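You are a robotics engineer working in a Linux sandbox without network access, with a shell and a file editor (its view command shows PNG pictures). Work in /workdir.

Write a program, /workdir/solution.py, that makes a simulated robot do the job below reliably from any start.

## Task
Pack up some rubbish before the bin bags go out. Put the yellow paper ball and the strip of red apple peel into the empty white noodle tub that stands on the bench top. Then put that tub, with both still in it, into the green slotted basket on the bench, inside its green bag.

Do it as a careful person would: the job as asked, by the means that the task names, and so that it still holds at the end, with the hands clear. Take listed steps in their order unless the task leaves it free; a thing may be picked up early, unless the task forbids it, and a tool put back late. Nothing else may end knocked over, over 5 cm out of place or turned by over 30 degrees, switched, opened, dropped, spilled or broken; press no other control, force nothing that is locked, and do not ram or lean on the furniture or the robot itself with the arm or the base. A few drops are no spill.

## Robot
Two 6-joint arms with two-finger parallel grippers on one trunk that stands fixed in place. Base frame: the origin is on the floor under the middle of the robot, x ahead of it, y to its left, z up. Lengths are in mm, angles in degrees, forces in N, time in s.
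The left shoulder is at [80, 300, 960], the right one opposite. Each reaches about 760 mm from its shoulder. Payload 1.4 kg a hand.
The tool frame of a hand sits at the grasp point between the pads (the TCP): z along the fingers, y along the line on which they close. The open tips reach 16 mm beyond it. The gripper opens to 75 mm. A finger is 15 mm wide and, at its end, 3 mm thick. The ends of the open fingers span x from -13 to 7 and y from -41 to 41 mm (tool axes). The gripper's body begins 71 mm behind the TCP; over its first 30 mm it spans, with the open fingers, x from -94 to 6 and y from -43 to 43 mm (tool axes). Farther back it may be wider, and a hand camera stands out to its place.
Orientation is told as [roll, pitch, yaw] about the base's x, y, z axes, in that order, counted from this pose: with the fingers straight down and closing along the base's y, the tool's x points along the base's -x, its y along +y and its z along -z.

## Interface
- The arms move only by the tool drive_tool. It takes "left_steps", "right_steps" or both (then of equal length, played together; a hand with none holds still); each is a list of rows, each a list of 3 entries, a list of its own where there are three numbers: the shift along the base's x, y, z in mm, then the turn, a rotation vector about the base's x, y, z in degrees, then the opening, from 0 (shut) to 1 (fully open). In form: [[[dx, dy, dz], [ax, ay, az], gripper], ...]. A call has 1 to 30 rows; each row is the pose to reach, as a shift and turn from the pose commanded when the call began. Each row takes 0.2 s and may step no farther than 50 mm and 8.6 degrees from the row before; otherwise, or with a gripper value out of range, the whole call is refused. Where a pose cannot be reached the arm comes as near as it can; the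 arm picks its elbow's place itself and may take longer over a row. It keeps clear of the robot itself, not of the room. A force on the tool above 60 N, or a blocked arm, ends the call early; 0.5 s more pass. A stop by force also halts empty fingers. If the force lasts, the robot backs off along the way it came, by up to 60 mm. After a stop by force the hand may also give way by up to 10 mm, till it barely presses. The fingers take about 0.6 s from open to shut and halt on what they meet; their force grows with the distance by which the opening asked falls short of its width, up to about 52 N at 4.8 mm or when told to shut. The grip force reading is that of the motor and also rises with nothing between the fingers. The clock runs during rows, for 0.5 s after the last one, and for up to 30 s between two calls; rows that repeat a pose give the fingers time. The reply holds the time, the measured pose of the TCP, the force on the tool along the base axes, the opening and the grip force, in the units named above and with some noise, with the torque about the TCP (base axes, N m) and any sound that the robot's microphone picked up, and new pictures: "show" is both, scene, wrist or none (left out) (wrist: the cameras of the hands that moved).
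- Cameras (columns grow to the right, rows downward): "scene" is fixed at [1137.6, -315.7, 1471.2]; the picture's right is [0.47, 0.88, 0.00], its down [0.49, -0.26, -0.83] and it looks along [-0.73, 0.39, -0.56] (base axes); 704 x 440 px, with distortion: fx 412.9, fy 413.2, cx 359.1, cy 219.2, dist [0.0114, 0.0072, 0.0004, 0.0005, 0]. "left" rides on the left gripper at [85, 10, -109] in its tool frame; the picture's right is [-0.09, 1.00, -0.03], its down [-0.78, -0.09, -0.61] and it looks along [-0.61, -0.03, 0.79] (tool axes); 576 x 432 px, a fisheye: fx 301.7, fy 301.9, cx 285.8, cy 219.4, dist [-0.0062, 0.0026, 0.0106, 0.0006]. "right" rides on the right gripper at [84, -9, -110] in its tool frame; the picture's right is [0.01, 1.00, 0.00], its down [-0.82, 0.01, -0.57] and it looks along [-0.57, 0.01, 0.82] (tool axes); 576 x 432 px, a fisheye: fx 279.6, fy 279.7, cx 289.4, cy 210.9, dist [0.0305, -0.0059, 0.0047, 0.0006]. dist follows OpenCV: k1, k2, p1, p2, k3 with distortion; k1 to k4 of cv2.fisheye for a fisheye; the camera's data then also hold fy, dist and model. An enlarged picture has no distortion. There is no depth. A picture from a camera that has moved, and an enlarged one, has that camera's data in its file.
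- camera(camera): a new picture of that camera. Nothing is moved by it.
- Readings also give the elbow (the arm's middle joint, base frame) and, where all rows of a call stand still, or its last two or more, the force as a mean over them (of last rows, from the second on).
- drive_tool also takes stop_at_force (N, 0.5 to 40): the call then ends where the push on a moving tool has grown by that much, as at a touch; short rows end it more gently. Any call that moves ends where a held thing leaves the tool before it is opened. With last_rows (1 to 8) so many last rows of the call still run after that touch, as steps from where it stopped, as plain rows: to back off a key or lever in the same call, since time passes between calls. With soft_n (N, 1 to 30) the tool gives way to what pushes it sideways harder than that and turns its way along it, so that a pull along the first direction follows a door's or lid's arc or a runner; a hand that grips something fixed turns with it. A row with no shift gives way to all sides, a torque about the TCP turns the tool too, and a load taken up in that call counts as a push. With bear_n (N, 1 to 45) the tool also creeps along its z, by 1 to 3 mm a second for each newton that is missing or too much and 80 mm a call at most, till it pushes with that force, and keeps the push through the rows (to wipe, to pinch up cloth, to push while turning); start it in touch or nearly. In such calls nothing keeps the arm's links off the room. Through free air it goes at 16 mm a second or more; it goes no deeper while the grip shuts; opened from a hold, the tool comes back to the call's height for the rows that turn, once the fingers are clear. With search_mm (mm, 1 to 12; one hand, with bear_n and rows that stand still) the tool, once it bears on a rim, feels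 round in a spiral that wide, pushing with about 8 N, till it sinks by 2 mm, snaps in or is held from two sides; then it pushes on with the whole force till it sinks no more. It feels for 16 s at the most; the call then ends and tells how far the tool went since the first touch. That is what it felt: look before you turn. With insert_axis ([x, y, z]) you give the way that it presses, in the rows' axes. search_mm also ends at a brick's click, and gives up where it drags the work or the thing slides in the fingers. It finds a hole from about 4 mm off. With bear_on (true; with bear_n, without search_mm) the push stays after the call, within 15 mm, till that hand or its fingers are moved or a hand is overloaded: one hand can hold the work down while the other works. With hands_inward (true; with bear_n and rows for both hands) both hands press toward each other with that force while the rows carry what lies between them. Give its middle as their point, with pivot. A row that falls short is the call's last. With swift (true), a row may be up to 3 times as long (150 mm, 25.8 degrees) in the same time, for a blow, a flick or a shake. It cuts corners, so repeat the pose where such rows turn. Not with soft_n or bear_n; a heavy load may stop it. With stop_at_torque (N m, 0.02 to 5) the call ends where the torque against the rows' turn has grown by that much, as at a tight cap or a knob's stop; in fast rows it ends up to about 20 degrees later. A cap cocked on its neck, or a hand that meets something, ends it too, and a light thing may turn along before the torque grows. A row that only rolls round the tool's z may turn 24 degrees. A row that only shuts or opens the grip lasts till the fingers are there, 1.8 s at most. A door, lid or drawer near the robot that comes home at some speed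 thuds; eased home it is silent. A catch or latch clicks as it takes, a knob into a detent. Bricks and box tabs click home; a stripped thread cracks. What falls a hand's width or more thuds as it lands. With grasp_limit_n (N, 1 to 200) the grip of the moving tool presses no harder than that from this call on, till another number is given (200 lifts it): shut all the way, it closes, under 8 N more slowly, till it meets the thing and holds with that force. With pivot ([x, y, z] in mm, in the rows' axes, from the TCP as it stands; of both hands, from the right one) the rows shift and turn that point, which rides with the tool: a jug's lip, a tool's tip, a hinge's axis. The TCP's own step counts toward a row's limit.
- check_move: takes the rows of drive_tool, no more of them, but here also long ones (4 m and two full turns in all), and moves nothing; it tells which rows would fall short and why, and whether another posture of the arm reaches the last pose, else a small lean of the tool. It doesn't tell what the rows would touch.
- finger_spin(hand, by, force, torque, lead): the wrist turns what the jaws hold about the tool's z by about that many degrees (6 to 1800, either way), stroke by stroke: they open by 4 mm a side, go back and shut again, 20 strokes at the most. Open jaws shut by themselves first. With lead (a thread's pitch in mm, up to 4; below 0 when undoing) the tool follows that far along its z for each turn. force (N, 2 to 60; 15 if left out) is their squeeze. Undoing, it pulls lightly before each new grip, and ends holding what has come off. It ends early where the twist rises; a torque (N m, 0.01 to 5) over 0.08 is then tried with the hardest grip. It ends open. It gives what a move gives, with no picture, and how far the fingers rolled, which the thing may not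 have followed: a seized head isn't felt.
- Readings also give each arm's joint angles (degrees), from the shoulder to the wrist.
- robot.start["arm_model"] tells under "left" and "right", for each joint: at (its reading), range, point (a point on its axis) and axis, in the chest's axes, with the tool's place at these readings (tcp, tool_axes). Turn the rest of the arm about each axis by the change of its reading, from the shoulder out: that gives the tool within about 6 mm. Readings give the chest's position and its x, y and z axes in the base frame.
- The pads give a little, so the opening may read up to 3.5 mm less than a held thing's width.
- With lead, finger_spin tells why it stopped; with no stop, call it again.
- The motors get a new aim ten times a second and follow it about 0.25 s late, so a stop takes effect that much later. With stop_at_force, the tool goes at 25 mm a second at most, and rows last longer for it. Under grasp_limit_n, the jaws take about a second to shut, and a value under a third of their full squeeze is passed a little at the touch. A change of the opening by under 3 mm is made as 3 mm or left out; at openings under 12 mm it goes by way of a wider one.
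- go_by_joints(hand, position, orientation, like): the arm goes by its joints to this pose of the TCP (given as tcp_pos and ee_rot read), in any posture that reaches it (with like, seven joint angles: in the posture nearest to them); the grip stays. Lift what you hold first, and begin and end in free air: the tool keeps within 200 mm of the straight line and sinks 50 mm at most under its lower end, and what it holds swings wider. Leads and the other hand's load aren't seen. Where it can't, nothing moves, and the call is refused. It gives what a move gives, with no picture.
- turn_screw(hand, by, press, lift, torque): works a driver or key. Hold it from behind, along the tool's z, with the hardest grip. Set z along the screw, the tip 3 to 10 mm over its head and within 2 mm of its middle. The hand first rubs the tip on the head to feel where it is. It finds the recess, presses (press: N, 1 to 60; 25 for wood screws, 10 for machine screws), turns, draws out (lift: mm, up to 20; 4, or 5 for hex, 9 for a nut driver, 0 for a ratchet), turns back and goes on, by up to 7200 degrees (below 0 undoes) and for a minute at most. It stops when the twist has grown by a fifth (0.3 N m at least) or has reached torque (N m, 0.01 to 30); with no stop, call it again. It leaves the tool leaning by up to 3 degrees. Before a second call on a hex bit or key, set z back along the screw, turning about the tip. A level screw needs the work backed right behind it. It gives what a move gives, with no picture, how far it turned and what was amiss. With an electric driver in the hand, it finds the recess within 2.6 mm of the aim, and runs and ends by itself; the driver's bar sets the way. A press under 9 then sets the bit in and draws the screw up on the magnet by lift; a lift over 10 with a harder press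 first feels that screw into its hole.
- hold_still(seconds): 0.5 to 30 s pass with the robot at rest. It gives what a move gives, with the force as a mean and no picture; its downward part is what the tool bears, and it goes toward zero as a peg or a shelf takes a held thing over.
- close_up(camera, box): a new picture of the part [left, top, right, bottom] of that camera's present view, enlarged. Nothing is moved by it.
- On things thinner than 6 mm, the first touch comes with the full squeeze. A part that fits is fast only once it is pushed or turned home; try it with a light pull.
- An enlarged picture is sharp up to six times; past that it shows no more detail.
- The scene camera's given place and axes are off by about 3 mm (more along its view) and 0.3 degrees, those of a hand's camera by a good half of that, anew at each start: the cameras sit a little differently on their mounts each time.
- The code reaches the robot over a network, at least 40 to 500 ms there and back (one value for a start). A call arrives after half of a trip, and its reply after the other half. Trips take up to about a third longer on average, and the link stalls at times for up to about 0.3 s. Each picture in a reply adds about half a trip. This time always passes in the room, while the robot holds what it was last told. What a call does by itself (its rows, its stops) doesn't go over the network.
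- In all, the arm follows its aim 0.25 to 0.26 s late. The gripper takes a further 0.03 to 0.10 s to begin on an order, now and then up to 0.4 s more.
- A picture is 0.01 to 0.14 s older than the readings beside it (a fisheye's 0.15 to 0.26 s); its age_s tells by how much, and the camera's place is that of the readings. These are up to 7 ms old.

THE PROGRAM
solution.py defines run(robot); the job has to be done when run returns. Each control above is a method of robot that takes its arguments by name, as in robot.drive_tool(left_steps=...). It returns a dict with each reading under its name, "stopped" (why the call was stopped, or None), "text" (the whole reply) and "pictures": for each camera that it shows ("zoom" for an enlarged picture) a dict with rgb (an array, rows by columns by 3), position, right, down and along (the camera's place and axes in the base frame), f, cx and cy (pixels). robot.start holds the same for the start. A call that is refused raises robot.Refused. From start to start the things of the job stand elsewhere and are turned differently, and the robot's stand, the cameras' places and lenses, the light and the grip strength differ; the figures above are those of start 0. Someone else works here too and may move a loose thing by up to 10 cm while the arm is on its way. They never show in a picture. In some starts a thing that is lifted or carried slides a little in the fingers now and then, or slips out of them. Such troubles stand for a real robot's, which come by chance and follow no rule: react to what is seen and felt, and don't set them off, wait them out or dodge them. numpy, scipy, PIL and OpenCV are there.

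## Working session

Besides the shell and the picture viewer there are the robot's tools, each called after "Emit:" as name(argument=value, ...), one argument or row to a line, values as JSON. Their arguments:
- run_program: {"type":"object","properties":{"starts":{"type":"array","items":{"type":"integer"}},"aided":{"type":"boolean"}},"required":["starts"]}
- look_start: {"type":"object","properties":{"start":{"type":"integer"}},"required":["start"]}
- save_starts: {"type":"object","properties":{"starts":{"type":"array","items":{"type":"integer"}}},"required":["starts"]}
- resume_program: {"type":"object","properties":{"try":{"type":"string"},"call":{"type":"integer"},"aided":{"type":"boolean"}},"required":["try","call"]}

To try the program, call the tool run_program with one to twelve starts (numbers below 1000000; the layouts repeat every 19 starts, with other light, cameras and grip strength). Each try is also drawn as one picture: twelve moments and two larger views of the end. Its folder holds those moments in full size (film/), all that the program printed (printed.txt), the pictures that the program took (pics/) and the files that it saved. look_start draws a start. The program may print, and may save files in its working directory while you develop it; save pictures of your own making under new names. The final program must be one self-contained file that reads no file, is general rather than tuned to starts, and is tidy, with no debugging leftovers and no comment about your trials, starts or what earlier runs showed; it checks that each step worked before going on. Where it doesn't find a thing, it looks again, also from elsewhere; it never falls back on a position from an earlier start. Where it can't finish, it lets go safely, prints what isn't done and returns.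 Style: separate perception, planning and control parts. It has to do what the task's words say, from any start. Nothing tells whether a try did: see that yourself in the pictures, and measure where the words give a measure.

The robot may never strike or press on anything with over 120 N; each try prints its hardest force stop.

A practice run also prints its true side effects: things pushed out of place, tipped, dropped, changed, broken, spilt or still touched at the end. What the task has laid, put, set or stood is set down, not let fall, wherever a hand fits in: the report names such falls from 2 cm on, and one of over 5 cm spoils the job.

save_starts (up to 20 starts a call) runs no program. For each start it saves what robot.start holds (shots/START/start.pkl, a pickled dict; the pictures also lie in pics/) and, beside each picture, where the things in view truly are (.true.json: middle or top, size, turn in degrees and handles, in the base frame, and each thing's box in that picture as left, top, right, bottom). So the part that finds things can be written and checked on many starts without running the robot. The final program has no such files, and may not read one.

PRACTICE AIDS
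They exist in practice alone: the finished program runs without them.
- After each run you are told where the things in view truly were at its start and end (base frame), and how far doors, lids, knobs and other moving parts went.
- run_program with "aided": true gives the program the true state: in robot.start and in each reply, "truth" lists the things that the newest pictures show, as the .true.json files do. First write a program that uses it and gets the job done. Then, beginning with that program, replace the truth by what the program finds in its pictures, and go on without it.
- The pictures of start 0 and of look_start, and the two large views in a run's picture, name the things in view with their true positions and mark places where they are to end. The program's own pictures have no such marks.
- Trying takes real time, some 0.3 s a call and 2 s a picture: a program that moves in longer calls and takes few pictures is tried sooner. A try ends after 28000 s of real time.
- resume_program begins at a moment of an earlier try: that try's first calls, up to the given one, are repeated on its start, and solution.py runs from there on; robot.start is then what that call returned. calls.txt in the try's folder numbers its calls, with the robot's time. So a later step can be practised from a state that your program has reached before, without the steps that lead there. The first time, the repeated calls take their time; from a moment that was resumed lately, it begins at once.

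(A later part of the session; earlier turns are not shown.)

```bash
cd /workdir; cat src/c_plan.py
```

```text
# ---------------------------------------------------------------------------------------------
# Planning
# ---------------------------------------------------------------------------------------------

FINGERS_DOWN = np.diag([-1.0, 1.0, -1.0])
FULL_OPENING = 75.0
RIM_PITCHES = (19, 28)
RIM_OPENING = 45.0
RIM_RELEASE_OPENING = 14.0


class Kinematics:
    """Closed-form model of one arm: base swing, shoulder, elbow, wrist pitch, wrist swing, roll.

    Poses are those of the real hand, which is turned by `skew` about the TCP against the hand as the motors read it.
    """
    LOW = np.array([-140.0, -88, 2, -88, 2, -118])
    HIGH = np.array([140.0, 118, 175, 88, 178, 118])
    SHOULDER_AHEAD, UPPER_ARM, FOREARM, WRIST_LINK = 20.0, 264.0, 252.24, 74.0
    FOREARM_BEND = np.arctan2(60, 245)
    WRIST_IN_TOOL = np.array([-44.0, 0.0, -166.3])
    LONGEST_STRETCH = 503.0

    def __init__(self, model, chest):
        self.base = np.array([*model["point"][0][:2], model["point"][1][2]]) + chest
        self.skew = np.eye(3)

    def as_read(self, pose):
        return Pose(pose.p, self.skew.T @ pose.R)

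    def as_real(self, pose):
        return Pose(pose.p, self.skew @ pose.R)

    def bearing(self, point):
        return np.degrees(np.arctan2(point[1] - self.base[1], point[0] - self.base[0]))

    def reach(self, points):
        return np.linalg.norm((points - self.base)[..., :2], axis=-1)

    def joints(self, pose):
        """Joint angles for the poses, and by how much each pose is out of range (0 if it is within)."""
        pose = self.as_read(pose)
        wrist = pose.point(self.WRIST_IN_TOOL) - self.base
        swing = np.arctan2(wrist[..., 1], wrist[..., 0])
        c, s, z = np.cos(swing), np.sin(swing), pose.R[..., 2]
        lean = np.arctan2(z[..., 0] * c + z[..., 1] * s, -z[..., 2])
        aside = np.arcsin(np.clip(z[..., 1] * c - z[..., 0] * s, -1, 1))
        ahead = np.stack([np.cos(lean) * c, np.cos(lean) * s, np.sin(lean)], -1)
        roll = np.arctan2((ahead * pose.R[..., 1]).sum(-1), -(ahead * pose.R[..., 0]).sum(-1))
        out = np.hypot(wrist[..., 0], wrist[..., 1]) - self.SHOULDER_AHEAD - self.WRIST_LINK * np.sin(lean)
        up = wrist[..., 2] + self.WRIST_LINK * np.cos(lean)
        stretch, a, b = np.hypot(out, up), self.UPPER_ARM, self.FOREARM
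        bend = np.arccos(np.clip((stretch ** 2 - a * a - b * b) / (2 * a * b), -1, 1))
        shoulder = np.arctan2(out, up) - np.arctan2(b * np.sin(bend), a + b * np.cos(bend))
        elbow = bend + self.FOREARM_BEND
        q = np.degrees(np.stack([swing, shoulder, elbow, np.pi - lean - shoulder - elbow, np.pi / 2 - aside, roll], -1))
        beyond = (excess(q - self.HIGH + 5) + excess(self.LOW + 5 - q)).sum(-1)
        return q, beyond + excess(stretch - self.LONGEST_STRETCH)

    def frames(self, q):
        """The tool's pose and the places of the elbow, the forearm's end, the wrist and the wrist's motor."""
        swing, shoulder, elbow, pitch, aside, roll = np.moveaxis(q, -1, 0)
        heading = turn("z", swing)

        def link(angle, length):
            return heading @ turn("y", angle) @ UP * length

        at_elbow = self.base + heading[..., 0] * self.SHOULDER_AHEAD + link(shoulder, self.UPPER_ARM)
        at_pitch = at_elbow + link(shoulder + elbow - np.degrees(self.FOREARM_BEND), self.FOREARM)
        total = shoulder + elbow + pitch
        wrist = at_pitch + link(total, self.WRIST_LINK)
        R = heading @ turn("zxy", -roll, 90 - aside, total - 180) @ FINGERS_DOWN
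        tool = self.as_real(Pose(wrist - R @ self.WRIST_IN_TOOL, R))
        return tool, at_elbow, at_pitch, wrist, wrist + link(total - 90, 55)

    def pose(self, q):
        return self.frames(q)[0]

    def link_spheres(self, q):
        """Centres and radii of spheres that cover the arm from the elbow to the wrist."""
        _, elbow, pitch, wrist, motor = self.frames(q)
        centres = [elbow + t * (pitch - elbow) for t in np.linspace(0, 1, 6)] + [wrist, motor]
        return np.stack(centres, -2), np.full(len(centres), 38.0)


class HandShape:
    """Spheres (x, y, z, radius), in the tool frame, along the edges of the hand and of its camera."""
    FINGER_EDGE = strung([(7, 25, -68), (7, 25, -48), (6, 2, 16), (-7, 2, 16), (-94, 25, -54), (-94, 25, -68)], 11)
    PLATE_EDGE = strung([(6, 0, -64), (6, 36, -64), (0, 43, -72), (-84, 43, -72), (-94, 36, -64), (-94, 0, -64),
                         (-94, 15, -110), (-84, 43, -84), (0, 43, -84)], 25)

    def __init__(self, camera_at):
        housing = camera_at + [7, 0, -9]
        stick = strung([(-15, 0, housing[2] - 4), housing - [0, 0, 4]], 20)
        self.camera = np.vstack([np.c_[stick, np.full(len(stick), 6.0)], [*housing, 16.0]])

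    def body(self, opening):
        half = np.vstack([self.FINGER_EDGE + [0, opening / 2, 0], self.PLATE_EDGE])
        edges = np.vstack([half, half * [1, -1, 1]])
        motor = [(-44, 0, z, 29) for z in (-110, -135)]
        return np.vstack([np.c_[edges, np.zeros(len(edges))], motor])

    def whole(self, opening):
        return np.vstack([self.body(opening), self.camera])


def room_outside(vessel, foot, points):
    """Distance from the points to a vessel taken as solid; negative within it."""
    d = points - foot
    aside = np.hypot(d[..., 0], d[..., 1]) - vessel.radius_at(d[..., 2])
    above = d[..., 2] - vessel.height
    return np.where((aside > 0) & (above > 0), np.hypot(aside, above), np.maximum(aside, above))


def room_inside(vessel, foot, points):
    """Distance to a vessel's wall for points that have to stay within it or above it."""
    d = points - foot
    aside = vessel.radius_at(d[..., 2]) - np.hypot(d[..., 0], d[..., 1])
    above = d[..., 2] - vessel.height
    return np.where((aside > 0) & (above > 0), np.hypot(aside, above), np.maximum(aside, above))


def least_room(room, pose, spheres):
    return (room(pose.place(spheres[:, :3])) - spheres[:, 3]).min(-1)


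@dataclass
class Obstacles:
    """Upright things on the bench, as (vessel, foot) pairs."""
    solids: list

    def room(self, points):
        free = np.full(points.shape[:-1], 1000.0)
        for vessel, foot in self.solids:
            free = np.minimum(free, room_outside(vessel, foot, points))
        return free


def hand_axes(yaw, pitch, roll):
    """Fingers down, pitched so that the camera sinks, rolled so that one finger sinks, then yawed."""
    return turn("yxz", -pitch, roll, yaw) @ FINGERS_DOWN


def backed_off(pose, distance):
    """The pose withdrawn along a line halfway between the fingers' own direction and the vertical."""
    return pose.shifted(distance * unit(UP - pose.R[..., 2]))


def lowest_tip(pose, opening):
    return pose.place([(x, side * opening / 2, 16) for x in (-7, 6) for side in (-1, 1)])[..., 2].min(-1)


TUB_FLARE = np.degrees(np.arctan2(TUB.rim - TUB.foot, TUB.height))


def rim_grip(side, pitch):
    """The tool's pose, in the tub's frame, with the tub's wall between the pads."""
    return Pose(np.array([0, side * (TUB.rim - 0.8), TUB.height - 3.0]), hand_axes(0, pitch, -side * TUB_FLARE))


def tub_spheres(tub_in_tool):
    return np.c_[tub_in_tool.place(TUB_POINTS), np.zeros(len(TUB_POINTS))]


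@dataclass
class Choice:
    """A planned pose, the numbers that it was made from, its cost, and any poses that lead in to it."""
    pose: Pose
    numbers: np.ndarray
    cost: float
    way: list = None

    @property
    def feasible(self):
        return self.cost < 150


def choose(pose_of, cost, bounds, rounds, like=None):
    """The cheapest pose within the bounds, or close to an earlier choice."""
    if like is None:
        x, _ = best_of(cost, bounds, rounds)
    else:
        x, _ = best_of(lambda x: cost(x) + 0.02 * ((x.T - like.numbers) ** 2).sum(-1), around(like.numbers, 15), 25, 80)
    return Choice(pose_of(x), x, cost(x[:, None])[0])


def cheapest(choices):
    return min(choices, key=lambda choice: choice.cost)


def shared_spot(foot, bare, kinematics):
    """A place for the tub, near where it is, that is bare and well within the reach of both arms."""
    spots = grid(foot, 300, 10)
    beyond = sum(excess(kin.reach(spots) - 540) for kin in kinematics)
    return spots[(0.1 * np.linalg.norm(spots - foot, axis=1) + excess(90 - bare.room(spots)) + 3 * beyond).argmin()]


class Planner:
    """Chooses poses and paths for one arm."""
    MOST_TUB_LEAN = 15.0

    def __init__(self, kinematics, camera):
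        self.kin, self.camera, self.shape = kinematics, camera, HandShape(camera.p)

    def strain(self, pose):
        return 30 * self.kin.joints(pose)[1]

    def room(self, pose, spheres, obstacles):
        centres, radii = self.kin.link_spheres(self.kin.joints(pose)[0])
        return np.minimum(least_room(obstacles.room, pose, spheres), (obstacles.room(centres) - radii).min(-1))

    def approach_cost(self, pose, opening, bench, obstacles, way):
        """Cost of being out of reach or too near to something, at a grasp and on the way in to it."""
        spheres = self.shape.whole(opening)
        upper = spheres[spheres[:, 2] < -30]
        cost = 8 * excess(20 - least_room(lambda x: x[..., 2] - bench, pose, upper))
        for at in (pose, backed_off(pose, way / 2), backed_off(pose, way)):
            room = self.room(at, spheres, obstacles)
            cost = cost + self.strain(at) + 0.6 * excess(22 - room) + 5 * excess(8 - room)
        return cost

    def rest(self, eye, sights):
        """A folded pose, swung outward as far as it takes to keep out of an eye's lines of sight."""
        q = np.array([[swing * np.sign(self.kin.base[1]), -25, 95, 75, 90, 0] for swing in (0, 25, 50, 75)], float)
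        body = np.concatenate([self.kin.link_spheres(q)[0], self.kin.pose(q).place([(0, 0, 0), (-44, 0, -80)])], 1)
        lines = np.vstack([strung([eye, sight], 25) for sight in sights])
        clear = np.linalg.norm(body[:, :, None] - lines, axis=-1).min((1, 2))
        return self.kin.pose(q[np.minimum(clear, 130).argmax()])

    def lookouts(self, bench):
        """High poses from which the hand's camera sees the bench, each with the place in the middle of its sight."""
        inward = -np.sign(self.kin.base[1])
        for swing, shoulder, elbow in ((32, 22, 54), (-5, 22, 54), (0, -5, 90), (48, -5, 88)):
            pose = self.kin.pose(np.array([swing * inward, shoulder, elbow, 83, 90, 0], float))
            eye = pose.times(self.camera)
            sight = eye.R @ turn("x", 21) @ UP
            yield pose, eye.p + sight * (bench - eye.p[2]) / sight[2]

    def viewpoint(self, target, height, obstacles):
        """A pose in which the hand's camera looks down on the target, past the fingers."""
        bearing, spheres = self.kin.bearing(target), self.shape.whole(FULL_OPENING)

        def pose_of(x):
            R = turn("zxyz", x[3], x[4], -x[5], bearing) @ FINGERS_DOWN
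            return Pose(target + x[:3].T - R @ self.camera.p, R)

        def cost(x):
            pose = pose_of(x)
            right, down, along = np.einsum("nij,in->jn", pose.R @ self.camera.R, -x[:3])
            framing = (excess(abs(np.degrees(np.arctan2(right, along))) - 22)
                       + excess(abs(np.degrees(np.arctan2(down, along)) + 18) - 4))
            taste = 0.002 * (x[0] ** 2 + x[1] ** 2 + (x[2] - height) ** 2) + 0.08 * abs(x[3]) + 0.01 * x[4] ** 2
            return taste + 3 * framing + self.strain(pose) + 4 * excess(30 - self.room(pose, spheres, obstacles))

        bounds = [(-130, 130), (-130, 130), (height - 40, height + 60), (-100, 100), (-30, 30), (-25, 45)]
        return choose(pose_of, cost, bounds, 50)

    def ball_grasp(self, patch, obstacles, like=None):
        bearing, bench = self.kin.bearing(patch.middle), patch.middle[2] - BALL_MIDDLE

        def pose_of(x):
            R = hand_axes(bearing + x[0], x[1], x[2])
            return Pose(patch.middle - R @ np.array([-3.0, 0, 6]), R)

        def cost(x):
            taste = 0.05 * abs(x[0]) + 0.01 * (x[1] - 15) ** 2 + 0.06 * x[2] ** 2
            return taste + self.approach_cost(pose_of(x), Ball.opening, bench, obstacles, 100)

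        return choose(pose_of, cost, [(-125, 125), (-25, 55), (-25, 25)], 30, like)

    def peel_grasp(self, patch, obstacles, like=None):
        """Across the strip, with the lower fingertip on the bench."""
        bearing, bench = self.kin.bearing(patch.middle), patch.middle[2] - PEEL_MIDDLE

        def pose_of(x):
            R = hand_axes(bearing + x[0], x[1], x[2])
            pose = Pose(patch.middle - R @ np.array([-2.0, 0, 11]), R)
            return pose.shifted((bench - lowest_tip(pose, 18))[..., None] * UP)

        def cost(x):
            askew = (bearing + x[0] - patch.heading + 90) % 180 - 90
            taste = 0.03 * abs(x[0]) + 0.02 * (x[1] - 5) ** 2 + 0.08 * x[2] ** 2 + 0.05 * askew ** 2
            return taste + self.approach_cost(pose_of(x), Peel.opening, bench, obstacles, 100)

        return choose(pose_of, cost, [(-125, 125), (-25, 55), (-25, 25)], 40, like)

    def litter_grasp(self, kind, patch, obstacles, like=None):
        return (self.ball_grasp if kind is Ball else self.peel_grasp)(patch, obstacles, like)

    def tub_grasp(self, foot, grip, obstacles, like=None):
        """The place round the rim for a grip that is given in the tub's frame."""
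        def pose_of(x):
            return Pose(foot, turn("z", x[0])).times(grip)

        def cost(x):
            pose = pose_of(x)
            return self.approach_cost(pose, RIM_OPENING, foot[2], obstacles, 50) + 0.03 * abs(self.kin.joints(pose)[0][:, 5])

        return choose(pose_of, cost, [(-180, 180)], 6, like)

    def rim_grasp(self, foot, obstacles):
        """A grip on the tub's rim, as upright as the arm's reach allows, and its place."""
        for pitch in RIM_PITCHES:
            options = [(grip, self.tub_grasp(foot, grip, obstacles)) for grip in (rim_grip(1, pitch), rim_grip(-1, pitch))]
            grip, grasp = min(options, key=lambda option: option[1].cost)
            if grasp.feasible:
                break
        return grip, grasp

    def way_in(self, pose_of, end, rooms, climb, step, dislike=lambda pose: 0):
        """The choice, with poses that lead down to it as far from a vessel's wall as they can."""
        way = [end.numbers]
        for _ in range(int(np.ceil(climb / step))):
            def cost(x, below=way[-1]):
                pose = pose_of(x)
                change = 0.02 * ((x.T - below) ** 2 @ [1, 1, 0, 4, 4, 4])
                tight = sum(0.1 * excess(22 - room) ** 2 for room in rooms(pose))
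                return self.strain(pose) + change + tight + dislike(pose) + 0.004 * (x[0] ** 2 + x[1] ** 2)

            way.append(best_of(cost, around(way[-1] + [0, 0, step, 0, 0, 0], [15, 15, 0, 6, 8, 10]), 25, 80)[0])
        return replace(end, way=[pose_of(x) for x in reversed(way)])

    def release_in_tub(self, foot, load, opening, ball, obstacles, like=None):
        """The pose that brings the load (spheres in the tool frame) nearest to the tub's floor.

        It goes beside the ball if that is in already, else to one side, to leave room for what follows.
        """
        bearing, body = self.kin.bearing(foot), self.shape.body(opening)
        whole, middle = self.shape.whole(opening), load[:, :3].mean(0)

        def pose_of(x):
            R = hand_axes(bearing + x[3], x[4], x[5])
            return Pose(foot + np.einsum("...ij,j...->...i", turn("z", bearing + x[3]), x[:3]) - R @ middle, R)

        def inside(points):
            return room_inside(TUB, foot, points)

        def beside(points):
            return np.minimum(room_outside(TUB, foot, points), points[..., 2] - foot[2] - 25)

        def rooms(pose):
            return least_room(inside, pose, body), least_room(inside, pose, load), least_room(beside, pose, self.shape.camera)

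        def lowest(pose):
            return least_room(lambda points: points[..., 2] - foot[2], pose, load)

        def cost(x):
            pose = pose_of(x)
            fall, (hand_room, load_room, camera_room) = lowest(pose) - 5, rooms(pose)
            total = abs(fall) + 10 * excess(-fall) + 10 * excess(fall - 30) + 0.01 * abs(x[3]) + 0.004 * x[5] ** 2
            total += self.strain(pose) + self.strain(backed_off(pose, 25)) + 0.3 * excess(x[4] - 35)
            total += 4 * (excess(6 - hand_room) + excess(5 - load_room) + excess(10 - camera_room))
            total += 3 * excess(12 - self.room(pose, whole, obstacles))
            if ball is None:
                return total + 0.35 * excess(16 - abs((pose.point(middle) - foot) @ turn("z", bearing)[:, 1]))
            gap = least_room(lambda points: np.linalg.norm(points - ball, axis=-1), pose, np.vstack([body, load]))
            return total + 3 * excess(BALL_RADIUS - gap)

        sectors = [None] if like else [(-125, -15), (-15, 15), (15, 125)]
        end = cheapest(choose(pose_of, cost, [(-30, 40), (-40, 40), (10, 70), yaws, (5, 50), (-30, 30)], 60, like)
                       for yaws in sectors)
        return self.way_in(pose_of, end, rooms, TUB.height + 12 - lowest(end.pose), 16)

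    def release_in_basket(self, foot, tub_in_tool, like=None):
        """The pose that has the held tub as deep in the basket as the hand fits."""
        bearing, hand, tub = self.kin.bearing(foot), self.shape.body(RIM_RELEASE_OPENING), tub_spheres(tub_in_tool)
        middle = tub_in_tool.point([0, 0, TUB.height / 2])

        def pose_of(x):
            R = turn("zxyz", x[3], x[4], x[5], bearing) @ FINGERS_DOWN
            return Pose(foot + x[:3].T - R @ middle, R)

        def inside(points):
            return room_inside(BASKET_INSIDE, foot, points)

        def off_wall(points):
            return np.maximum(inside(points), room_outside(BASKET, foot, points))

        def lean(pose):
            return np.degrees(np.arccos(np.clip((pose.R @ tub_in_tool.R)[..., 2, 2], -1, 1)))

        def rooms(pose):
            hand_room = np.minimum(least_room(inside, pose, hand), least_room(off_wall, pose, self.shape.camera))
            return hand_room, least_room(inside, pose, tub)

        def lowest(pose):
            return least_room(lambda points: points[..., 2] - foot[2], pose, tub)

        def cost(x):
            pose = pose_of(x)
            hand_room, tub_room = rooms(pose)
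            tight = excess(10 - hand_room) + excess(6 - tub_room) + excess(4 - lowest(pose))
            taste = 0.02 * abs(x[3]) + 4 * excess(lean(pose) - self.MOST_TUB_LEAN)
            return x[2] - TUB.height / 2 + self.strain(pose) + 10 * tight + taste

        end = choose(pose_of, cost, [(-40, 40), (-40, 40), (45, 150), (-35, 60), (-35, 35), (-45, 25)], 100, like)
        climb = BASKET_WITH_BAG.height + 8 - lowest(end.pose)
        return self.way_in(pose_of, end, rooms, climb, 22, lambda pose: 0.011 * lean(pose) ** 2)

    def above(self, pose, height):
        """The pose, raised straight up and leant as far as that takes to stay within reach."""
        bearing, leans = np.radians(self.kin.bearing(pose.p)), np.array(sorted(np.arange(-30.0, 62.0, 2.0), key=abs))
        R = turn_by(np.outer(leans, [np.sin(bearing), -np.cos(bearing), 0])) @ pose.R
        return Pose(pose.p + height * UP, R[self.strain(Pose(pose.p + height * UP, R)).argmin()])

    def stand_off(self, pose, target, distance):
        """The pose, moved without a turn so that the camera has the target in full view beyond the fingertips."""
        eye = target - distance * pose.R @ self.camera.R @ turn("x", 21) @ UP
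        return self.above(Pose(eye - pose.R @ self.camera.p, pose.R), 0)

    def path(self, start, goal, spheres, bench, obstacles):
        """Poses from start to goal along straight lines in joint space, by way of higher ones where needed."""
        def lifted(pose, height):
            return self.kin.joints(self.above(pose, height))[0]

        def room(q):
            pose = self.kin.pose(q)
            return np.minimum(self.room(pose, spheres, obstacles), least_room(lambda x: x[..., 2] - bench - 45, pose, spheres))

        first, last = self.kin.joints(start)[0], self.kin.joints(goal)[0]
        heights = (0, 40, 80, 130, 190)
        ups, downs = [lifted(start, h) for h in heights], [lifted(goal, h) for h in heights]
        ends = np.minimum(room(np.array([first, last])), 25)
        best, least = None, np.inf
        for up in ups:
            for down in downs:
                q = strung([first, up, down, last], 4.0)
                run = np.r_[0, np.cumsum(np.linalg.norm(np.diff(q, axis=0), axis=1))]
                wanted = np.minimum(25, np.minimum(ends[0] + run, ends[1] + run[-1] - run))
                cost = run[-1] + 12 * excess(wanted - room(q)).max()
                if cost < least:
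                    best, least = q, cost
        return [self.kin.pose(q) for q in best[1:]]
```

```bash
cd /workdir; cat src/d_arm.py src/x_log.py src/x_drop.py; cat dev/build.sh
```

```text
# ---------------------------------------------------------------------------------------------
# Control
# ---------------------------------------------------------------------------------------------

def separation(a, b):
    """Distance between two poses, where a degree of turn counts as 5.5 mm."""
    return max(np.linalg.norm(b.p - a.p), 5.5 * np.linalg.norm(turn_between(a.R, b.R)), 1e-6)


def paced(way, speed):
    """One pose for each row along the way, easing in and out; speed is in mm a second."""
    run = np.r_[0, np.cumsum([separation(a, b) for a, b in zip(way, way[1:])])]
    count = int(np.ceil(run[-1] / (0.2 * speed))) + 2
    pace = np.minimum(1, np.minimum(np.arange(count) + 1, count - np.arange(count)) / 3)
    marks = np.interp(np.cumsum(pace) / pace.sum() * run[-1], run, np.arange(len(way)))
    index = np.minimum(marks.astype(int), len(way) - 2)
    return [way[i].toward(way[i + 1], mark - i) for i, mark in zip(index, marks)]


def within_row_limits(start, poses):
    rows = []
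    for a, b in zip([start] + poses, poses):
        count = int(np.ceil(separation(a, b) / 46))
        rows += [a.toward(b, (i + 1) / count) for i in range(count)]
    return rows


class Trouble(Exception):
    """A step didn't work."""
    weight = 1


class DeadEnd(Trouble):
    """A step didn't work, and another go is unlikely to help."""
    weight = 5


class Arm:
    """One arm: turns absolute poses into the robot's relative rows and keeps the latest readings."""
    MOST_ROWS = 30

    def __init__(self, robot, side):
        self.robot, self.side, self.reading = robot, side, robot.start
        self.aim, self.opening = self.read_pose, self.width
        self.camera = self.read_pose.inverse().times(View(robot.start["pictures"][side]).pose)
        self.kin = Kinematics(robot.start["arm_model"][side], np.array(robot.start["chest position"]))
        self.plan = Planner(self.kin, self.camera)
        self.trail = np.outer([1, -1], [0.25, 0.7, 0.6, 0.45, 0.3, 0.3])
        self.load = np.empty((0, 4))

    @property
    def read_pose(self):
        return Pose(np.array(self.reading[self.side + "_tcp_pos"], float),
                    turn("xyz", *self.reading[self.side + "_ee_rot"]) @ FINGERS_DOWN)

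    @property
    def pose(self):
        return self.kin.as_real(self.read_pose)

    @property
    def width(self):
        return self.reading[self.side + "_gripper_width"]

    @property
    def joints(self):
        return self.kin.joints(self.pose)[0]

    @property
    def lead(self):
        """How far each joint is aimed ahead of where it is."""
        return self.kin.joints(self.kin.as_real(self.aim))[0] - self.joints

    def look(self):
        view = View(self.robot.camera(camera=self.side)["pictures"][self.side])
        view.pose = self.pose.times(self.read_pose.inverse().times(view.pose))
        return view

    def drive(self, aims, **options):
        """Play one aim a row; aims are poses as the motors read them."""
        grip = float(np.clip(self.opening / FULL_OPENING, 0, 1))
        aims = within_row_limits(self.aim, aims)
        size = int(np.ceil(len(aims) / np.ceil(len(aims) / self.MOST_ROWS)))
        for first in range(0, len(aims), size):
            part = aims[first:first + size]
            rows = [[(aim.p - self.aim.p).tolist(), turn_between(self.aim.R, aim.R).tolist(), grip] for aim in part]
            self.reading = self.robot.drive_tool(**{self.side + "_steps": rows}, **options)
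            if self.reading["stopped"]:
                self.aim = self.read_pose
                raise Trouble(f"the {self.side} arm was stopped: {self.reading['stopped']}")
            self.aim = part[-1]

    def follow(self, way, speed=160.0, free=True):
        """Move through the poses. Each soft joint is aimed ahead by as much as it has been seen to trail in free air."""
        before, lead, aims = self.joints, self.lead, []
        for pose in paced([self.pose] + list(way), speed):
            q = self.kin.joints(pose)[0]
            step, before = q - before, q
            lead = lead + (np.where(step > 0, self.trail[0], self.trail[1]) - lead) * np.minimum(0.7, abs(step) / 0.3)
            aims.append(self.kin.as_read(self.kin.pose(q + lead)))
        self.drive(aims)
        if free:
            seen = np.clip(before + lead - self.joints, -2, 2)
            for trail, moved in zip(self.trail, (step > 0.25, step < -0.25)):
                trail[moved] += 0.3 * (seen - trail)[moved]

    def settle(self, goal):
        """Creep onto a nearby pose, with too little lead rather than too much, so as not to overshoot it."""
        wanted = self.kin.joints(goal)[0]
        for _ in range(3):
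            if np.linalg.norm(goal.p - self.pose.p) < 3.5:
                break
            missing = wanted - self.joints
            lead = np.sign(missing) * np.clip(np.sign(missing) * self.lead, 0.6 * abs(self.trail).min(0), 1.5)
            aim = np.where(abs(missing) > 0.15, wanted + lead, self.joints + self.lead)
            self.drive(paced([self.aim, self.kin.as_read(self.kin.pose(aim))], 60))

    def wait(self):
        """Give the fingers time to get where they were told."""
        self.drive([self.aim] * 8)

    def shut(self, force):
        self.opening = 0.0
        self.drive([self.aim] * 2, grasp_limit_n=force)

    def open(self, opening):
        """Let go. Fingers that meet something on their way out give way again with the next move."""
        self.opening, self.load = min(opening, FULL_OPENING), np.empty((0, 4))
        self.drive([self.aim] * 2)
        if self.width < self.opening - 1.5:
            self.opening = self.width - 4

import pickle as _pk, time as _tm
class Logged:
    def __init__(s, robot):
        s.r=robot; s.start=robot.start; s.Refused=robot.Refused; s.log=[('start',{},robot.start)]; s.n=0
    def __getattr__(s,name):
        def f(**k):
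            r=getattr(s.r,name)(**k); s.n+=1; s.log.append((name,k,r))
            if name=='drive_tool':
                for h in('left','right'):
                    if h+'_steps' in k:
                        print(f"  #{s.n} t{r['t']} {h[0]} n{len(k[h+'_steps'])} d{np.round(k[h+'_steps'][-1][0]).tolist()} p{r[h+'_tcp_pos']} r{r[h+'_ee_rot']} F{r[h+'_wrist_force']} w{r[h+'_gripper_width']} g{r[h+'_grip_force']}",r['stopped'] or '',[l for l in r['text'].split('\n') if 'ound' in l or 'short' in l] or '')
            return r
        return f
    def save(s):
        for _,_,r in s.log:
            for p in r.get('pictures',{}).values():
                p['png']=cv2.imencode('.png',p.pop('rgb'))[1]
        _pk.dump(s.log,open('log.pkl','wb'))
_run=run
def run(robot):
    np.set_printoptions(precision=1,suppress=True)
    L=Logged(robot)
    import contextlib
    with open('out.txt','w') as f, contextlib.redirect_stdout(f):
        try: _run(L)
        finally: L.save()


def run(robot):
    job = Job(robot); job.left.open(0.0); job.stand_back(); job.survey()
    rnd = np.random.default_rng(int(abs(job.tub[0]) * 100)); arm = job.right
    def true(name):
        r = robot.camera(camera="right")
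        t = next((t for t in r["truth"] if t["name"] == name), None)
        if t is None:
            job.park(); t = next((t for t in robot.camera(camera="scene")["truth"] if t["name"] == name), None)
        return t
    home = np.array(true("apple peel")["centre"]) + [30, 30, 0]; ball = np.array(true("paper ball")["centre"])
    shut = arm.shut
    for i in range(16):
        force, extra = VARIANTS[i % len(VARIANTS)]
        def my_shut(_):
            if extra: arm.drive([arm.aim.shifted(-extra * k / 2 * UP) for k in (1, 2)])
            shut(force)
        arm.shut = my_shut
        try:
            job.stand_back()
            t = true("apple peel"); print("TRUE", t and f'{t["tilt"]}/f{force}x{extra}')
            if t is None or t["centre"][2] < 500: break
            c = np.array(t["centre"], float)
            job.pick_up(Peel, Patch(c + 300 * UP, c, t["yaw"], 40, 10, 20, .5, -1, 1, 0)); print("PICKED", arm.width, arm.reading["right_grip_force"])
            for _ in range(300):
                spot = np.r_[home[:2] + rnd.uniform(-40, 40, 2), job.overview.bench]
                if np.linalg.norm(spot - job.tub) > 140 and np.linalg.norm(spot - ball) > 90: break
            job.travel(arm, Pose(spot + [-30, 30, 130], hand_axes(40, 20, 15))); job.check_hold(arm)
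            job.travel(arm, Pose(spot + rnd.uniform(45, 60) * UP, hand_axes(rnd.uniform(-20, 80), 20, rnd.uniform(-25, 25)))); job.check_hold(arm)
            print("CARRIED"); job.let_go(arm); arm.open(40)
        except (Trouble, IndexError) as e:
            print("TROUBLE", e)
VARIANTS = [(10, 0), (5, 0), (10, 12), (5, 12)]
cd /workdir
if [ "$1" = final ]; then cat src/a_head.py src/b_see.py src/c_plan.py src/d_arm.py src/e_task.py | grep -v '# DEBUG$' > solution.py
else cat src/a_head.py src/b_see.py src/c_plan.py src/d_arm.py src/e_task.py src/x_log.py > solution.py; fi
python -m pyflakes solution.py 2>/dev/null; python -c "import solution"
```

```bash
cd /workdir; cat src/e_task.py
```

```text
@dataclass
class Hold:
    """What the fingers have closed on: where they took it, the opening that frees it and, for the tub, how it sits."""
    kind: type
    taken_from: Pose
    opening: float
    tub_in_tool: Pose = None


class Job:
    """The steps of the task. Each one looks before it acts, checks its outcome and raises Trouble if that is wrong."""
    LITTER_FORCE, TUB_FORCE = 10, 20

    def __init__(self, robot):
        self.overview = Overview(robot)
        self.right, self.left = self.arms = Arm(robot, "right"), Arm(robot, "left")
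        self.basket = find_bag(self.overview.view, self.overview.middle, self.overview.WORK_SPAN)
        self.tub = self.hold = None
        self.busy = self.left
        self.bench_as_read = {}
        self.in_tub, self.let_go_at = {}, {}
        self.tub_in_basket = False

    # Moving about

    def obstacles(self, with_tub=True):
        solids = [(BASKET_WITH_BAG, self.basket), (TUB, self.tub if with_tub else None)]
        return Obstacles([solid for solid in solids if solid[1] is not None])

    def on_bench(self, arm, place, height=0.0):
        """The place at a height above the bench, as this arm reads the bench's height."""
        return np.r_[place[:2], self.bench_as_read.get(arm, self.overview.bench) + height]

    def travel(self, arm, goal):
        if self.busy is not arm:
            self.park()
        self.busy = arm
        carries_tub = self.hold is not None and self.hold.kind is TubWall
        spheres = np.vstack([arm.plan.shape.whole(arm.opening), arm.load])
        way = arm.plan.path(arm.pose, goal, spheres, self.overview.bench, self.obstacles(not carries_tub))
        arm.follow(way, 110 if carries_tub else 160)

    def rise(self, arm, height):
        missing = self.overview.bench + height - arm.pose.p[2]
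        if missing > 10:
            arm.follow([arm.plan.above(arm.pose, part * missing) for part in (0.25, 0.5, 0.75, 1)], 100)

    def park(self):
        """Fold the working arm away, out of the other's way and of the fixed camera's sight."""
        if self.busy:
            sights = [self.overview.middle] + [foot + 100 * UP for _, foot in self.obstacles().solids]
            self.travel(self.busy, self.busy.plan.rest(self.overview.view.pose.p, sights))
        self.busy = None

    def check_hold(self, arm):
        if not self.holds(arm):
            raise Trouble(f"{self.hold.kind.name} isn't in the fingers")

    def holds(self, arm):
        return self.hold is not None and self.hold.kind.held_widths[0] < arm.width < self.hold.kind.held_widths[1]

    def let_go(self, arm):
        self.let_go_at[self.hold.kind] = arm.pose.p
        opening, self.hold = self.hold.opening, None
        arm.open(opening)

    # Looking

    def search(self, find, likely=None):
        """Look over the bench with the hands' cameras till the finder gives something; None if it never does."""
        for arm in self.arms:
            lookouts = list(arm.plan.lookouts(self.overview.bench))
            if likely is not None:
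                near = self.on_bench(arm, likely)
                viewpoint = arm.plan.viewpoint(near, 290, self.obstacles())
                lookouts = [(viewpoint.pose, near)] * int(viewpoint.feasible) + lookouts
            for pose, near in lookouts:
                self.travel(arm, pose)
                found = find(arm.look(), near)
                print("search", near, found)  # DEBUG
                if found is not None:
                    return found
        return None

    def survey(self):
        """Find the basket and the tub."""
        self.park()
        self.overview.look()
        self.tub, self.basket = self.overview.tub(), self.overview.basket()
        print("survey", self.tub, self.basket)  # DEBUG
        if self.basket is None:
            self.basket = self.search(lambda view, near: find_bag(view, near, 250))
        if self.basket is None:
            raise DeadEnd("the basket wasn't found")
        if self.tub is None:
            self.tub = self.search(find_tub)
        if self.tub is None:
            raise DeadEnd("the tub wasn't found")

    def sight_tub(self, arm, view, slack):
        near = self.on_bench(arm, self.tub)
        finder = TubFinder(view, near)
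        seen = finder.standing(near, 36, slack)
        if seen.share < 0.75:
            seen = max(seen, finder.standing(near, 124, slack), key=lambda fit: fit.share)
        print("sight", arm.side, seen.foot, seen.axis * 57.3, round(seen.share, 2))  # DEBUG
        if not seen.sure:
            raise Trouble("the tub isn't where it was")
        return seen

    def gauge_by_tub(self, arm, pose_at):
        """Find the tub from a stand-off to a pose at it. As the tub stands upright on the bench, it also tells
        how the hand is really turned and how high the arm reads the bench."""
        for _ in range(3):
            choice, expected = pose_at(), self.on_bench(arm, self.tub)
            self.travel(arm, arm.plan.stand_off(choice.pose, expected + 55 * UP, 260))
            seen = self.sight_tub(arm, arm.look(), 7)
            righting = levelling(seen.axis)
            arm.kin.skew = righting @ arm.kin.skew
            self.tub = arm.pose.p + righting @ (seen.foot - arm.pose.p)
            print("   foot", self.tub, "skew", turn_between(np.eye(3), arm.kin.skew))  # DEBUG
            if np.linalg.norm(self.tub - expected) < 30:
                self.bench_as_read[arm] = self.tub[2]
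                self.overview.note_bench(self.tub[2])
                return pose_at(choice)
        raise Trouble("the tub's place is in doubt")

    def confirm_tub(self, arm):
        """Check from close by that the tub's rim is still where it was; gives the small shift that is seen."""
        seen = self.sight_tub(arm, arm.look(), 2)
        shift = seen.foot + TUB.height * (seen.axis - UP) - self.on_bench(arm, self.tub)
        print("   shift", shift)  # DEBUG
        if np.linalg.norm(shift[:2]) > 20:
            raise Trouble("the tub has been moved")
        return shift

    def inspect_tub(self):
        """Look into the tub from above and note what lies where in it."""
        for _ in range(3):
            for arm in sorted(self.arms, key=lambda arm: arm is not self.busy):
                aimed_at = self.on_bench(arm, self.tub)
                viewpoint = arm.plan.viewpoint(aimed_at, 280, self.obstacles())
                if viewpoint.feasible:
                    break
            self.travel(arm, viewpoint.pose)
            view = arm.look()
            self.tub = self.sight_tub(arm, view, 1).foot
            if np.linalg.norm(self.tub - aimed_at) < 35:
                break
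        self.in_tub = {kind: place - self.tub for kind, place in litter_in_tub(view, self.tub).items()
                       if kind in self.let_go_at}
        print("in tub", {k.name: v for k, v in self.in_tub.items()})  # DEBUG

    @staticmethod
    def sight_litter(arm, kind, near):
        found = find_litter(arm.look(), kind, near, 150, 25)
        found = [patch for patch in found if patch.misses(near) < 20] + [patch for patch in found if patch.doubt < 7]
        print("sight", kind.name, found[:1])  # DEBUG
        if not found:
            raise Trouble(f"{kind.name} isn't where it was")
        return found[0]

    def lies_free(self, patch):
        """Whether the patch is on the robot's part of the bench, and not something seen within the tub."""
        return (min(arm.kin.reach(patch.middle) for arm in self.arms) < 780
                and patch.misses(self.tub + TUB.height / 2 * UP) > TUB.foot)

    def locate(self, kind):
        """The litter on the bench; None if it shows in the tub, or nowhere."""
        def find(view, near):
            return next(filter(self.lies_free, find_litter(view, kind, near + kind.middle_height * UP, 350, 4.5)), None)

        if kind in self.let_go_at:
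            self.park()
        self.overview.look()
        patch = self.overview.litter(kind, self.lies_free)
        if patch is None and self.busy:
            self.park()
            return self.locate(kind)
        if patch is None and kind in self.let_go_at:
            self.inspect_tub()
        if patch is None and kind not in self.in_tub:
            patch = self.search(find, self.let_go_at.get(kind))
        print("locate", patch)  # DEBUG
        return patch

    # The litter

    def touch_bench(self, arm, pose):
        """Go down by small steps till the hand stops following them: the fingertips then rest on the bench."""
        arm.follow([backed_off(pose, 14), pose.shifted(4 * UP)], 45, free=False)
        for depth in (2, 8, 14, 20, 26):
            before = arm.pose.p[2]
            arm.follow([pose.shifted(-depth * UP)], 45, free=False)
            print("touch", depth, before - pose.p[2], arm.pose.p - pose.p)  # DEBUG
            if before - arm.pose.p[2] < 3 and arm.pose.p[2] > pose.p[2] - depth + 6:
                break
        self.bench_as_read[arm] = lowest_tip(arm.pose, arm.opening)

    def close_in(self, arm, kind, patch, grasp):
        """Bring the open fingers round the litter, looking again at each height. Gives where it lies."""
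        heights, sightings, tolerance = [100, 45, 0], [], 7
        for _ in range(12):
            print("grasp", patch.middle, grasp.numbers, grasp.cost)  # DEBUG
            if not grasp.feasible:
                raise DeadEnd(f"{kind.name} is out of reach")
            height = heights.pop(0)
            touching = height == 0 and kind is Peel
            if height == 100:
                self.travel(arm, backed_off(grasp.pose, height))
            elif touching:
                self.touch_bench(arm, grasp.pose)
            else:
                start = 0.7 * np.linalg.norm(arm.pose.p - grasp.pose.p) + 0.3 * height
                arm.follow([backed_off(grasp.pose, start), backed_off(grasp.pose, height)], 70, free=height > 0)
            seen = self.sight_litter(arm, kind, patch.middle)
            sightings = sightings + [seen] if seen.misses(patch.middle) < 14 else [seen]
            level = self.on_bench(arm, seen.middle, kind.middle_height)[2]
            before, patch = patch, replace(seen, middle=triangulate(kind, sightings, level, 1.5 if touching else 7))
            print("in tool", arm.pose.local(patch.middle))  # DEBUG
            moved = kind.moved(before, patch)
            grasp = arm.plan.litter_grasp(kind, patch, self.obstacles(), None if moved else grasp)
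            if moved:
                heights = [100, 45, 0]
            elif height == 0:
                if np.linalg.norm(grasp.pose.p - arm.pose.p) < tolerance:
                    return patch
                heights, tolerance = [0], tolerance + 4
            if height == 0:
                arm.follow([backed_off(arm.pose, 60 if moved else 20)], 70, free=False)
        raise Trouble(f"the fingers don't get round {kind.name}")

    def pick_up(self, kind, patch):
        for arm in self.arms:
            patch.middle = self.on_bench(arm, patch.middle, kind.middle_height)
            grasp = arm.plan.litter_grasp(kind, patch, self.obstacles())
            if grasp.feasible:
                break
        arm.opening = kind.opening
        patch = self.close_in(arm, kind, patch, grasp)
        arm.shut(self.LITTER_FORCE)
        arm.load, self.hold = kind.load(arm.pose, patch), Hold(kind, arm.pose, arm.width + 6)
        self.check_hold(arm)
        arm.follow([backed_off(arm.pose, 80)], 100, free=False)
        self.check_hold(arm)
        return arm

    def put_in_tub(self, arm):
        opening = self.hold.opening

        def plan(like=None):
            foot = self.on_bench(arm, self.tub)
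            ball = foot + self.in_tub[Ball] if Ball in self.in_tub else None
            choice = arm.plan.release_in_tub(foot, arm.load, opening, ball, self.obstacles(with_tub=False), like)
            print("release", choice.numbers, choice.cost)  # DEBUG
            if not choice.feasible:
                raise DeadEnd("the tub is out of reach")
            return choice

        release = self.gauge_by_tub(arm, plan)
        arm.follow(release.way[:1], 100)
        self.confirm_tub(arm)
        self.check_hold(arm)
        arm.follow(release.way[1:-1], 70, free=False)
        arm.settle(release.pose)
        print("release lag", arm.pose.p - release.pose.p)  # DEBUG
        self.let_go(arm)
        arm.follow([release.way[-2]], 70, free=False)
        arm.open(opening + 12)
        arm.opening = arm.width - 4
        arm.follow(release.way[-3::-1], 100, free=False)

    def bin_litter(self, kind):
        """Get it into the tub. A peel that has been let go and shows nowhere may lie under the ball, so that passes."""
        patch = self.locate(kind)
        if patch is not None:
            self.put_in_tub(self.pick_up(kind, patch))
            self.inspect_tub()
            if kind not in self.in_tub:
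                raise Trouble(f"{kind.name} doesn't show in the tub")
        elif kind not in self.in_tub and not (kind is Peel and kind in self.let_go_at):
            raise DeadEnd(f"{kind.name} wasn't found")

    # The tub

    def take_tub(self, arm, grip):
        def plan(like=None):
            return arm.plan.tub_grasp(self.on_bench(arm, self.tub), grip, self.obstacles(with_tub=False), like)

        arm.opening = RIM_OPENING
        grasp = self.gauge_by_tub(arm, plan)
        if not grasp.feasible:
            raise DeadEnd("the tub is out of reach")
        arm.follow([backed_off(grasp.pose, height) for height in (55, 35)], 100)
        pose = grasp.pose.shifted(np.clip(self.confirm_tub(arm), -6, 6) / 2)
        arm.follow([backed_off(pose, height) for height in (24, 8)], 70)
        arm.settle(pose)
        print("grasp lag", arm.pose.p - pose.p, grasp.cost)  # DEBUG
        arm.shut(self.TUB_FORCE)
        self.hold = Hold(TubWall, arm.pose, RIM_RELEASE_OPENING, grip.inverse())
        self.check_hold(arm)
        arm.follow([arm.plan.above(pose, 40)], 70)
        self.sight_held_tub(arm)

    def sight_held_tub(self, arm):
        """Note how the tub sits in the fingers now."""
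        self.check_hold(arm)
        expected = arm.pose.times(self.hold.tub_in_tool)
        seen = TubFinder(arm.look(), expected.p).held(arm.pose, self.hold.tub_in_tool)
        print("held", seen.foot - expected.p, (seen.axis - expected.R[:, 2]) * 57.3, round(seen.share, 2))  # DEBUG
        if seen.sure:
            self.hold.tub_in_tool = arm.pose.inverse().times(Pose(seen.foot, levelling(seen.axis).T))
        arm.load = tub_spheres(self.hold.tub_in_tool)

    def set_down(self, arm, pose):
        self.travel(arm, backed_off(pose, 50))
        arm.follow([backed_off(pose, 10)], 60, free=False)
        arm.settle(pose)
        opening = self.hold.opening + 20
        self.let_go(arm)
        arm.open(opening)
        arm.follow([backed_off(pose, 60)], 70, free=False)

    def set_tub_down(self, arm, place):
        foot, grip = self.on_bench(arm, place), self.hold.tub_in_tool.inverse()
        self.set_down(arm, arm.plan.tub_grasp(foot, grip, self.obstacles(with_tub=False)).pose)
        self.tub = foot

    def bring_tub_near(self, arm):
        """Stand the tub on a bare place that both arms reach."""
        spot = shared_spot(self.tub, BareBench(self.overview.view, self.tub), [a.kin for a in self.arms])
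        print("spot", spot)  # DEBUG
        self.take_tub(arm, arm.plan.rim_grasp(self.on_bench(arm, self.tub), self.obstacles(with_tub=False))[0])
        self.set_tub_down(arm, spot)
        self.survey()

    def carry_over_basket(self, arm):
        """Hold the tub over the basket, looking at both again. Gives the way down."""
        release = None
        for _ in range(3):
            release = arm.plan.release_in_basket(self.basket, self.hold.tub_in_tool)
            if not release.feasible:
                raise DeadEnd("the basket is out of reach")
            self.travel(arm, release.way[0])
            self.sight_held_tub(arm)
            expected = arm.pose.times(self.hold.tub_in_tool)  # DEBUG
            print("scene tub", expected.p, expected.R[:, 2] * 100, self.overview.held_tub(expected))  # DEBUG
            before, seen = self.basket, self.overview.basket_near(self.basket)
            print("basket", before, seen)  # DEBUG
            self.basket = before if seen is None else seen
            if np.linalg.norm(self.basket - before) < 20:
                self.basket = (self.basket + before) / 2
                release = arm.plan.release_in_basket(self.basket, self.hold.tub_in_tool, release)
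                print("end", release.numbers, release.cost)  # DEBUG
                if release.feasible:
                    return release
        raise Trouble("the tub can't be lined up with the basket")

    def put_tub_in_basket(self):
        arm = self.left
        self.survey()
        grip, grasp = arm.plan.rim_grasp(self.on_bench(arm, self.tub), self.obstacles(with_tub=False))
        if not grasp.feasible:
            self.bring_tub_near(self.right)
            grip, _ = arm.plan.rim_grasp(self.on_bench(arm, self.tub), self.obstacles(with_tub=False))
        self.take_tub(arm, grip)
        release = self.carry_over_basket(arm)
        arm.follow(release.way, 50, free=False)
        print("end lag", arm.pose.p - release.pose.p)  # DEBUG
        self.let_go(arm)
        self.tub = None
        arm.follow(release.way[-2::-1], 80, free=False)

    def inspect_basket(self):
        """Look into the basket from above and note whether the tub is in it."""
        arm, floor = self.left, self.basket + 20 * UP
        arm.opening = FULL_OPENING
        self.travel(arm, arm.plan.viewpoint(floor + 60 * UP, 330, self.obstacles()).pose)
        view = arm.look()
        seen = TubFinder(view, floor).standing(floor, 48, 12)
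        print("in basket", seen.foot - self.basket, seen.axis * 57.3, seen.share, list(litter_in_tub(view, seen.foot)))  # DEBUG
        self.tub_in_basket = seen.sure
        self.park()

    # The whole

    def stand_back(self):
        """Put down what the working hand holds, and lift that hand clear."""
        arm = self.busy
        if arm is None:
            return
        if self.hold:
            arm.wait()
        if self.hold and not (self.holds(arm) and np.linalg.norm(arm.pose.p - self.hold.taken_from.p) > 15):
            self.let_go(arm)
        if self.hold and self.hold.kind is TubWall:
            if np.linalg.norm((arm.pose.p - self.basket)[:2]) < BASKET_WITH_BAG.rim:
                self.rise(arm, BASKET_WITH_BAG.height + TUB.height + 15)
            self.set_tub_down(arm, self.tub)
        elif self.hold:
            self.rise(arm, 150)
            self.set_down(arm, self.hold.taken_from)
        self.rise(arm, 290 if arm is self.left else 150)

    def carry_out(self):
        """Do what is still to do."""
        tub_handled = TubWall in self.let_go_at
        if tub_handled and self.basket is not None:
            self.inspect_basket()
        if self.tub_in_basket:
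            return
        self.survey()
        if tub_handled:
            self.inspect_tub()
        for kind in LITTER:
            if kind not in self.in_tub:
                self.bin_litter(kind)
        self.put_tub_in_basket()
        self.inspect_basket()
        self.overview.close_up(self.basket + 120 * UP, 190)  # DEBUG
        if not self.tub_in_basket:
            raise Trouble("the tub doesn't show in the basket")

    def left_undone(self):
        return ([f"{kind.name} wasn't seen in the tub" for kind in LITTER if kind not in self.in_tub]
                + ["the tub wasn't seen in the basket"] * (not self.tub_in_basket))


def run(robot):
    job, patience = Job(robot), 15
    job.left.open(0.0)
    while patience > -8:
        try:
            job.stand_back()
            if patience > 0:
                job.carry_out()
            job.park()
            break
        except (Trouble, robot.Refused) as trouble:
            print("TROUBLE", trouble)
            patience -= getattr(trouble, "weight", DeadEnd.weight)
    if job.hold:
        job.let_go(job.busy)
    print("Not done: " + "; ".join(job.left_undone()) if job.left_undone() else "Done.")
```

```bash
cd /workdir; sh dev/build.sh; ls; ls runs* | tail -30; cat dev/out.py dev/pics.py dev/crop.py dev/common.py
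```

```text
dev
old
pics
runs
shots
solution.py
src
start0
view
005_start9
008_start61
008_start62
008_start63
008_start64
009_start61
009_start63
009_start64
009_start68
010_start65
010_start66
010_start67
010_start68
010_start69
010_start71
011_start72
011_start73
011_start74
011_start75
011_start76
011_start77
011_start78
011_start79
012_start74
012_start80
012_start81
012_start82
013_start73
013_start81
013_start83
from common import *
import re
run=sys.argv[1];lo,hi=(int(sys.argv[2]),int(sys.argv[3])) if len(sys.argv)>3 else (0,9999)
n=0
for l in open(glob.glob(f'runs/*{run}/out.txt')[0]):
    m=re.match(r'  #(\d+)',l)
    if m: n=int(m[1])
    l=re.sub(r'np\.float\d+\(([^)]*)\)',r'\1',l.rstrip());l=re.sub(r'(\d\.\d\d)\d+',r'\1',l).replace('array','').replace(', ',',')
    l=re.sub(r'(middle|heading|length|breadth|strength|lightness|alone|doubt)=',lambda m:m[1][:2],l)
    l=re.sub(r'eye=\([^)]*\),','',l).replace('Patch','').replace('the yellow paper ','').replace('the apple ','')
    if m: l=re.sub(r'(\d)\.\d([,\]])',r'\1\2',l)
    if lo<=n<=hi: print(l[:330])
# pics.py run call-index... -> view/a.png ; no indices: list picture calls
from common import *
ims=[];log=None
for a in sys.argv[1:]:
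    if 'start' in a: log=load(a);run=a;continue
    a=next(i for i in range(int(a),len(log)) if log[i][2].get("pictures"));n,k,r=log[a]
    im=list(r['pictures'].values())[0]['rgb'][...,::-1];s=min(576/im.shape[1],432/im.shape[0]);im=cv2.resize(im,None,fx=s,fy=s)
    im=np.pad((255*(im/255.)**0.75).astype(np.uint8),((0,432-im.shape[0]),(0,576-im.shape[1]),(0,0)));cv2.putText(im,f'{run} #{a}',(4,14),0,0.5,(0,255,255),1);ims.append(im)
if not ims: print([(i,k.get('camera') if n=='camera' else 'z') for i,(n,k,r) in enumerate(log) if n in('camera','close_up')]);sys.exit()
c=min(3,len(ims)) if len(ims)!=4 else 2
while len(ims)%c: ims.append(0*ims[0])
im=np.vstack([np.hstack(ims[i:i+c]) for i in range(0,len(ims),c)])
if len(ims)>4: im=cv2.resize(im,None,fx=.8,fy=.8,interpolation=cv2.INTER_AREA)
cv2.imwrite('view/a.png',im)
# crop.py thing run idx... : enlarged crops about a thing's true box, with hue & strength maps
from common import *
import solution as S
ims=[]
for a in sys.argv[1:]:
    if 'start' in a: log=load(a);run=a;continue
    if not a.isdigit(): thing=a;continue
    a=next(i for i in range(int(a),len(log)) if log[i][2].get("pictures"))
    n,k,r=log[int(a)];v=S.View(list(r['pictures'].values())[0])
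    c=np.array(eval(thing),float) if thing[0]=='[' else next(np.array(truth(x[2]['truth'])[thing]['centre']) for x in log[int(a)::-1] if truth(x[2].get('truth',[]))[thing])
    t=S.Tint(v,c-[0,0,5]);h=int(60*v.pixels_per_mm(c));p=np.clip(np.rint(v.project(c)).astype(int),h,v.size-h);sl=np.s_[max(0,p[1]-h):p[1]+h,max(0,p[0]-h):p[0]+h]
    H=cv2.applyColorMap(np.clip((t.hue+20)*255/140,0,255).astype(np.uint8),cv2.COLORMAP_JET)*(t.strength>0.15)[...,None].astype(np.uint8)
    s=cv2.applyColorMap(np.clip(t.strength*255/0.8,0,255).astype(np.uint8),cv2.COLORMAP_JET)
    im=np.vstack([cv2.resize(x[sl],(160,160),interpolation=cv2.INTER_NEAREST if h<80 else cv2.INTER_AREA) for x in((255*(v.rgb[...,::-1]/255.)**0.7).astype(np.uint8),H,s)])
    cv2.putText(im,f'{run[9:]}#{a}',(2,12),0,.4,(0,0,255));ims.append(im)
cv2.imwrite('view/a.png',np.hstack(ims))
import sys;sys.path.insert(0,'/workdir')
import pickle,numpy as np,cv2,glob,json
np.set_printoptions(precision=1,suppress=True,linewidth=200)
def load(run):
    log=pickle.load(open(glob.glob(f'/workdir/runs/*{run}/log.pkl')[0],'rb'))
    for _,_,r in log:
        for p in r.get('pictures',{}).values():
            if 'png' in p: p['rgb']=cv2.imdecode(p['png'],1)
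    return log
def shot(s):
    d=pickle.load(open(f'/workdir/shots/{s}/start.pkl','rb'));T=[]
    for c in('scene','right','left'): T+=json.load(open(f'/workdir/shots/{s}/pics/000_{c}.true.json'))['things']
    return d,truth(T)
def truth(T):
    def g(n,f=lambda t:True):
        c=[t for t in T if t['name']==n and f(t)]
        return min(c,key=lambda t:t['centre'][1]) if c else None
    return dict(ball=g('paper ball',lambda t:t['size']==[60,55,48]),peel=g('apple peel'),tub=g('noodle tub',lambda t:t['centre'][1]<395 or t['centre'][0]>430),basket=g('waste basket',lambda t:t['centre'][1]<410))
```

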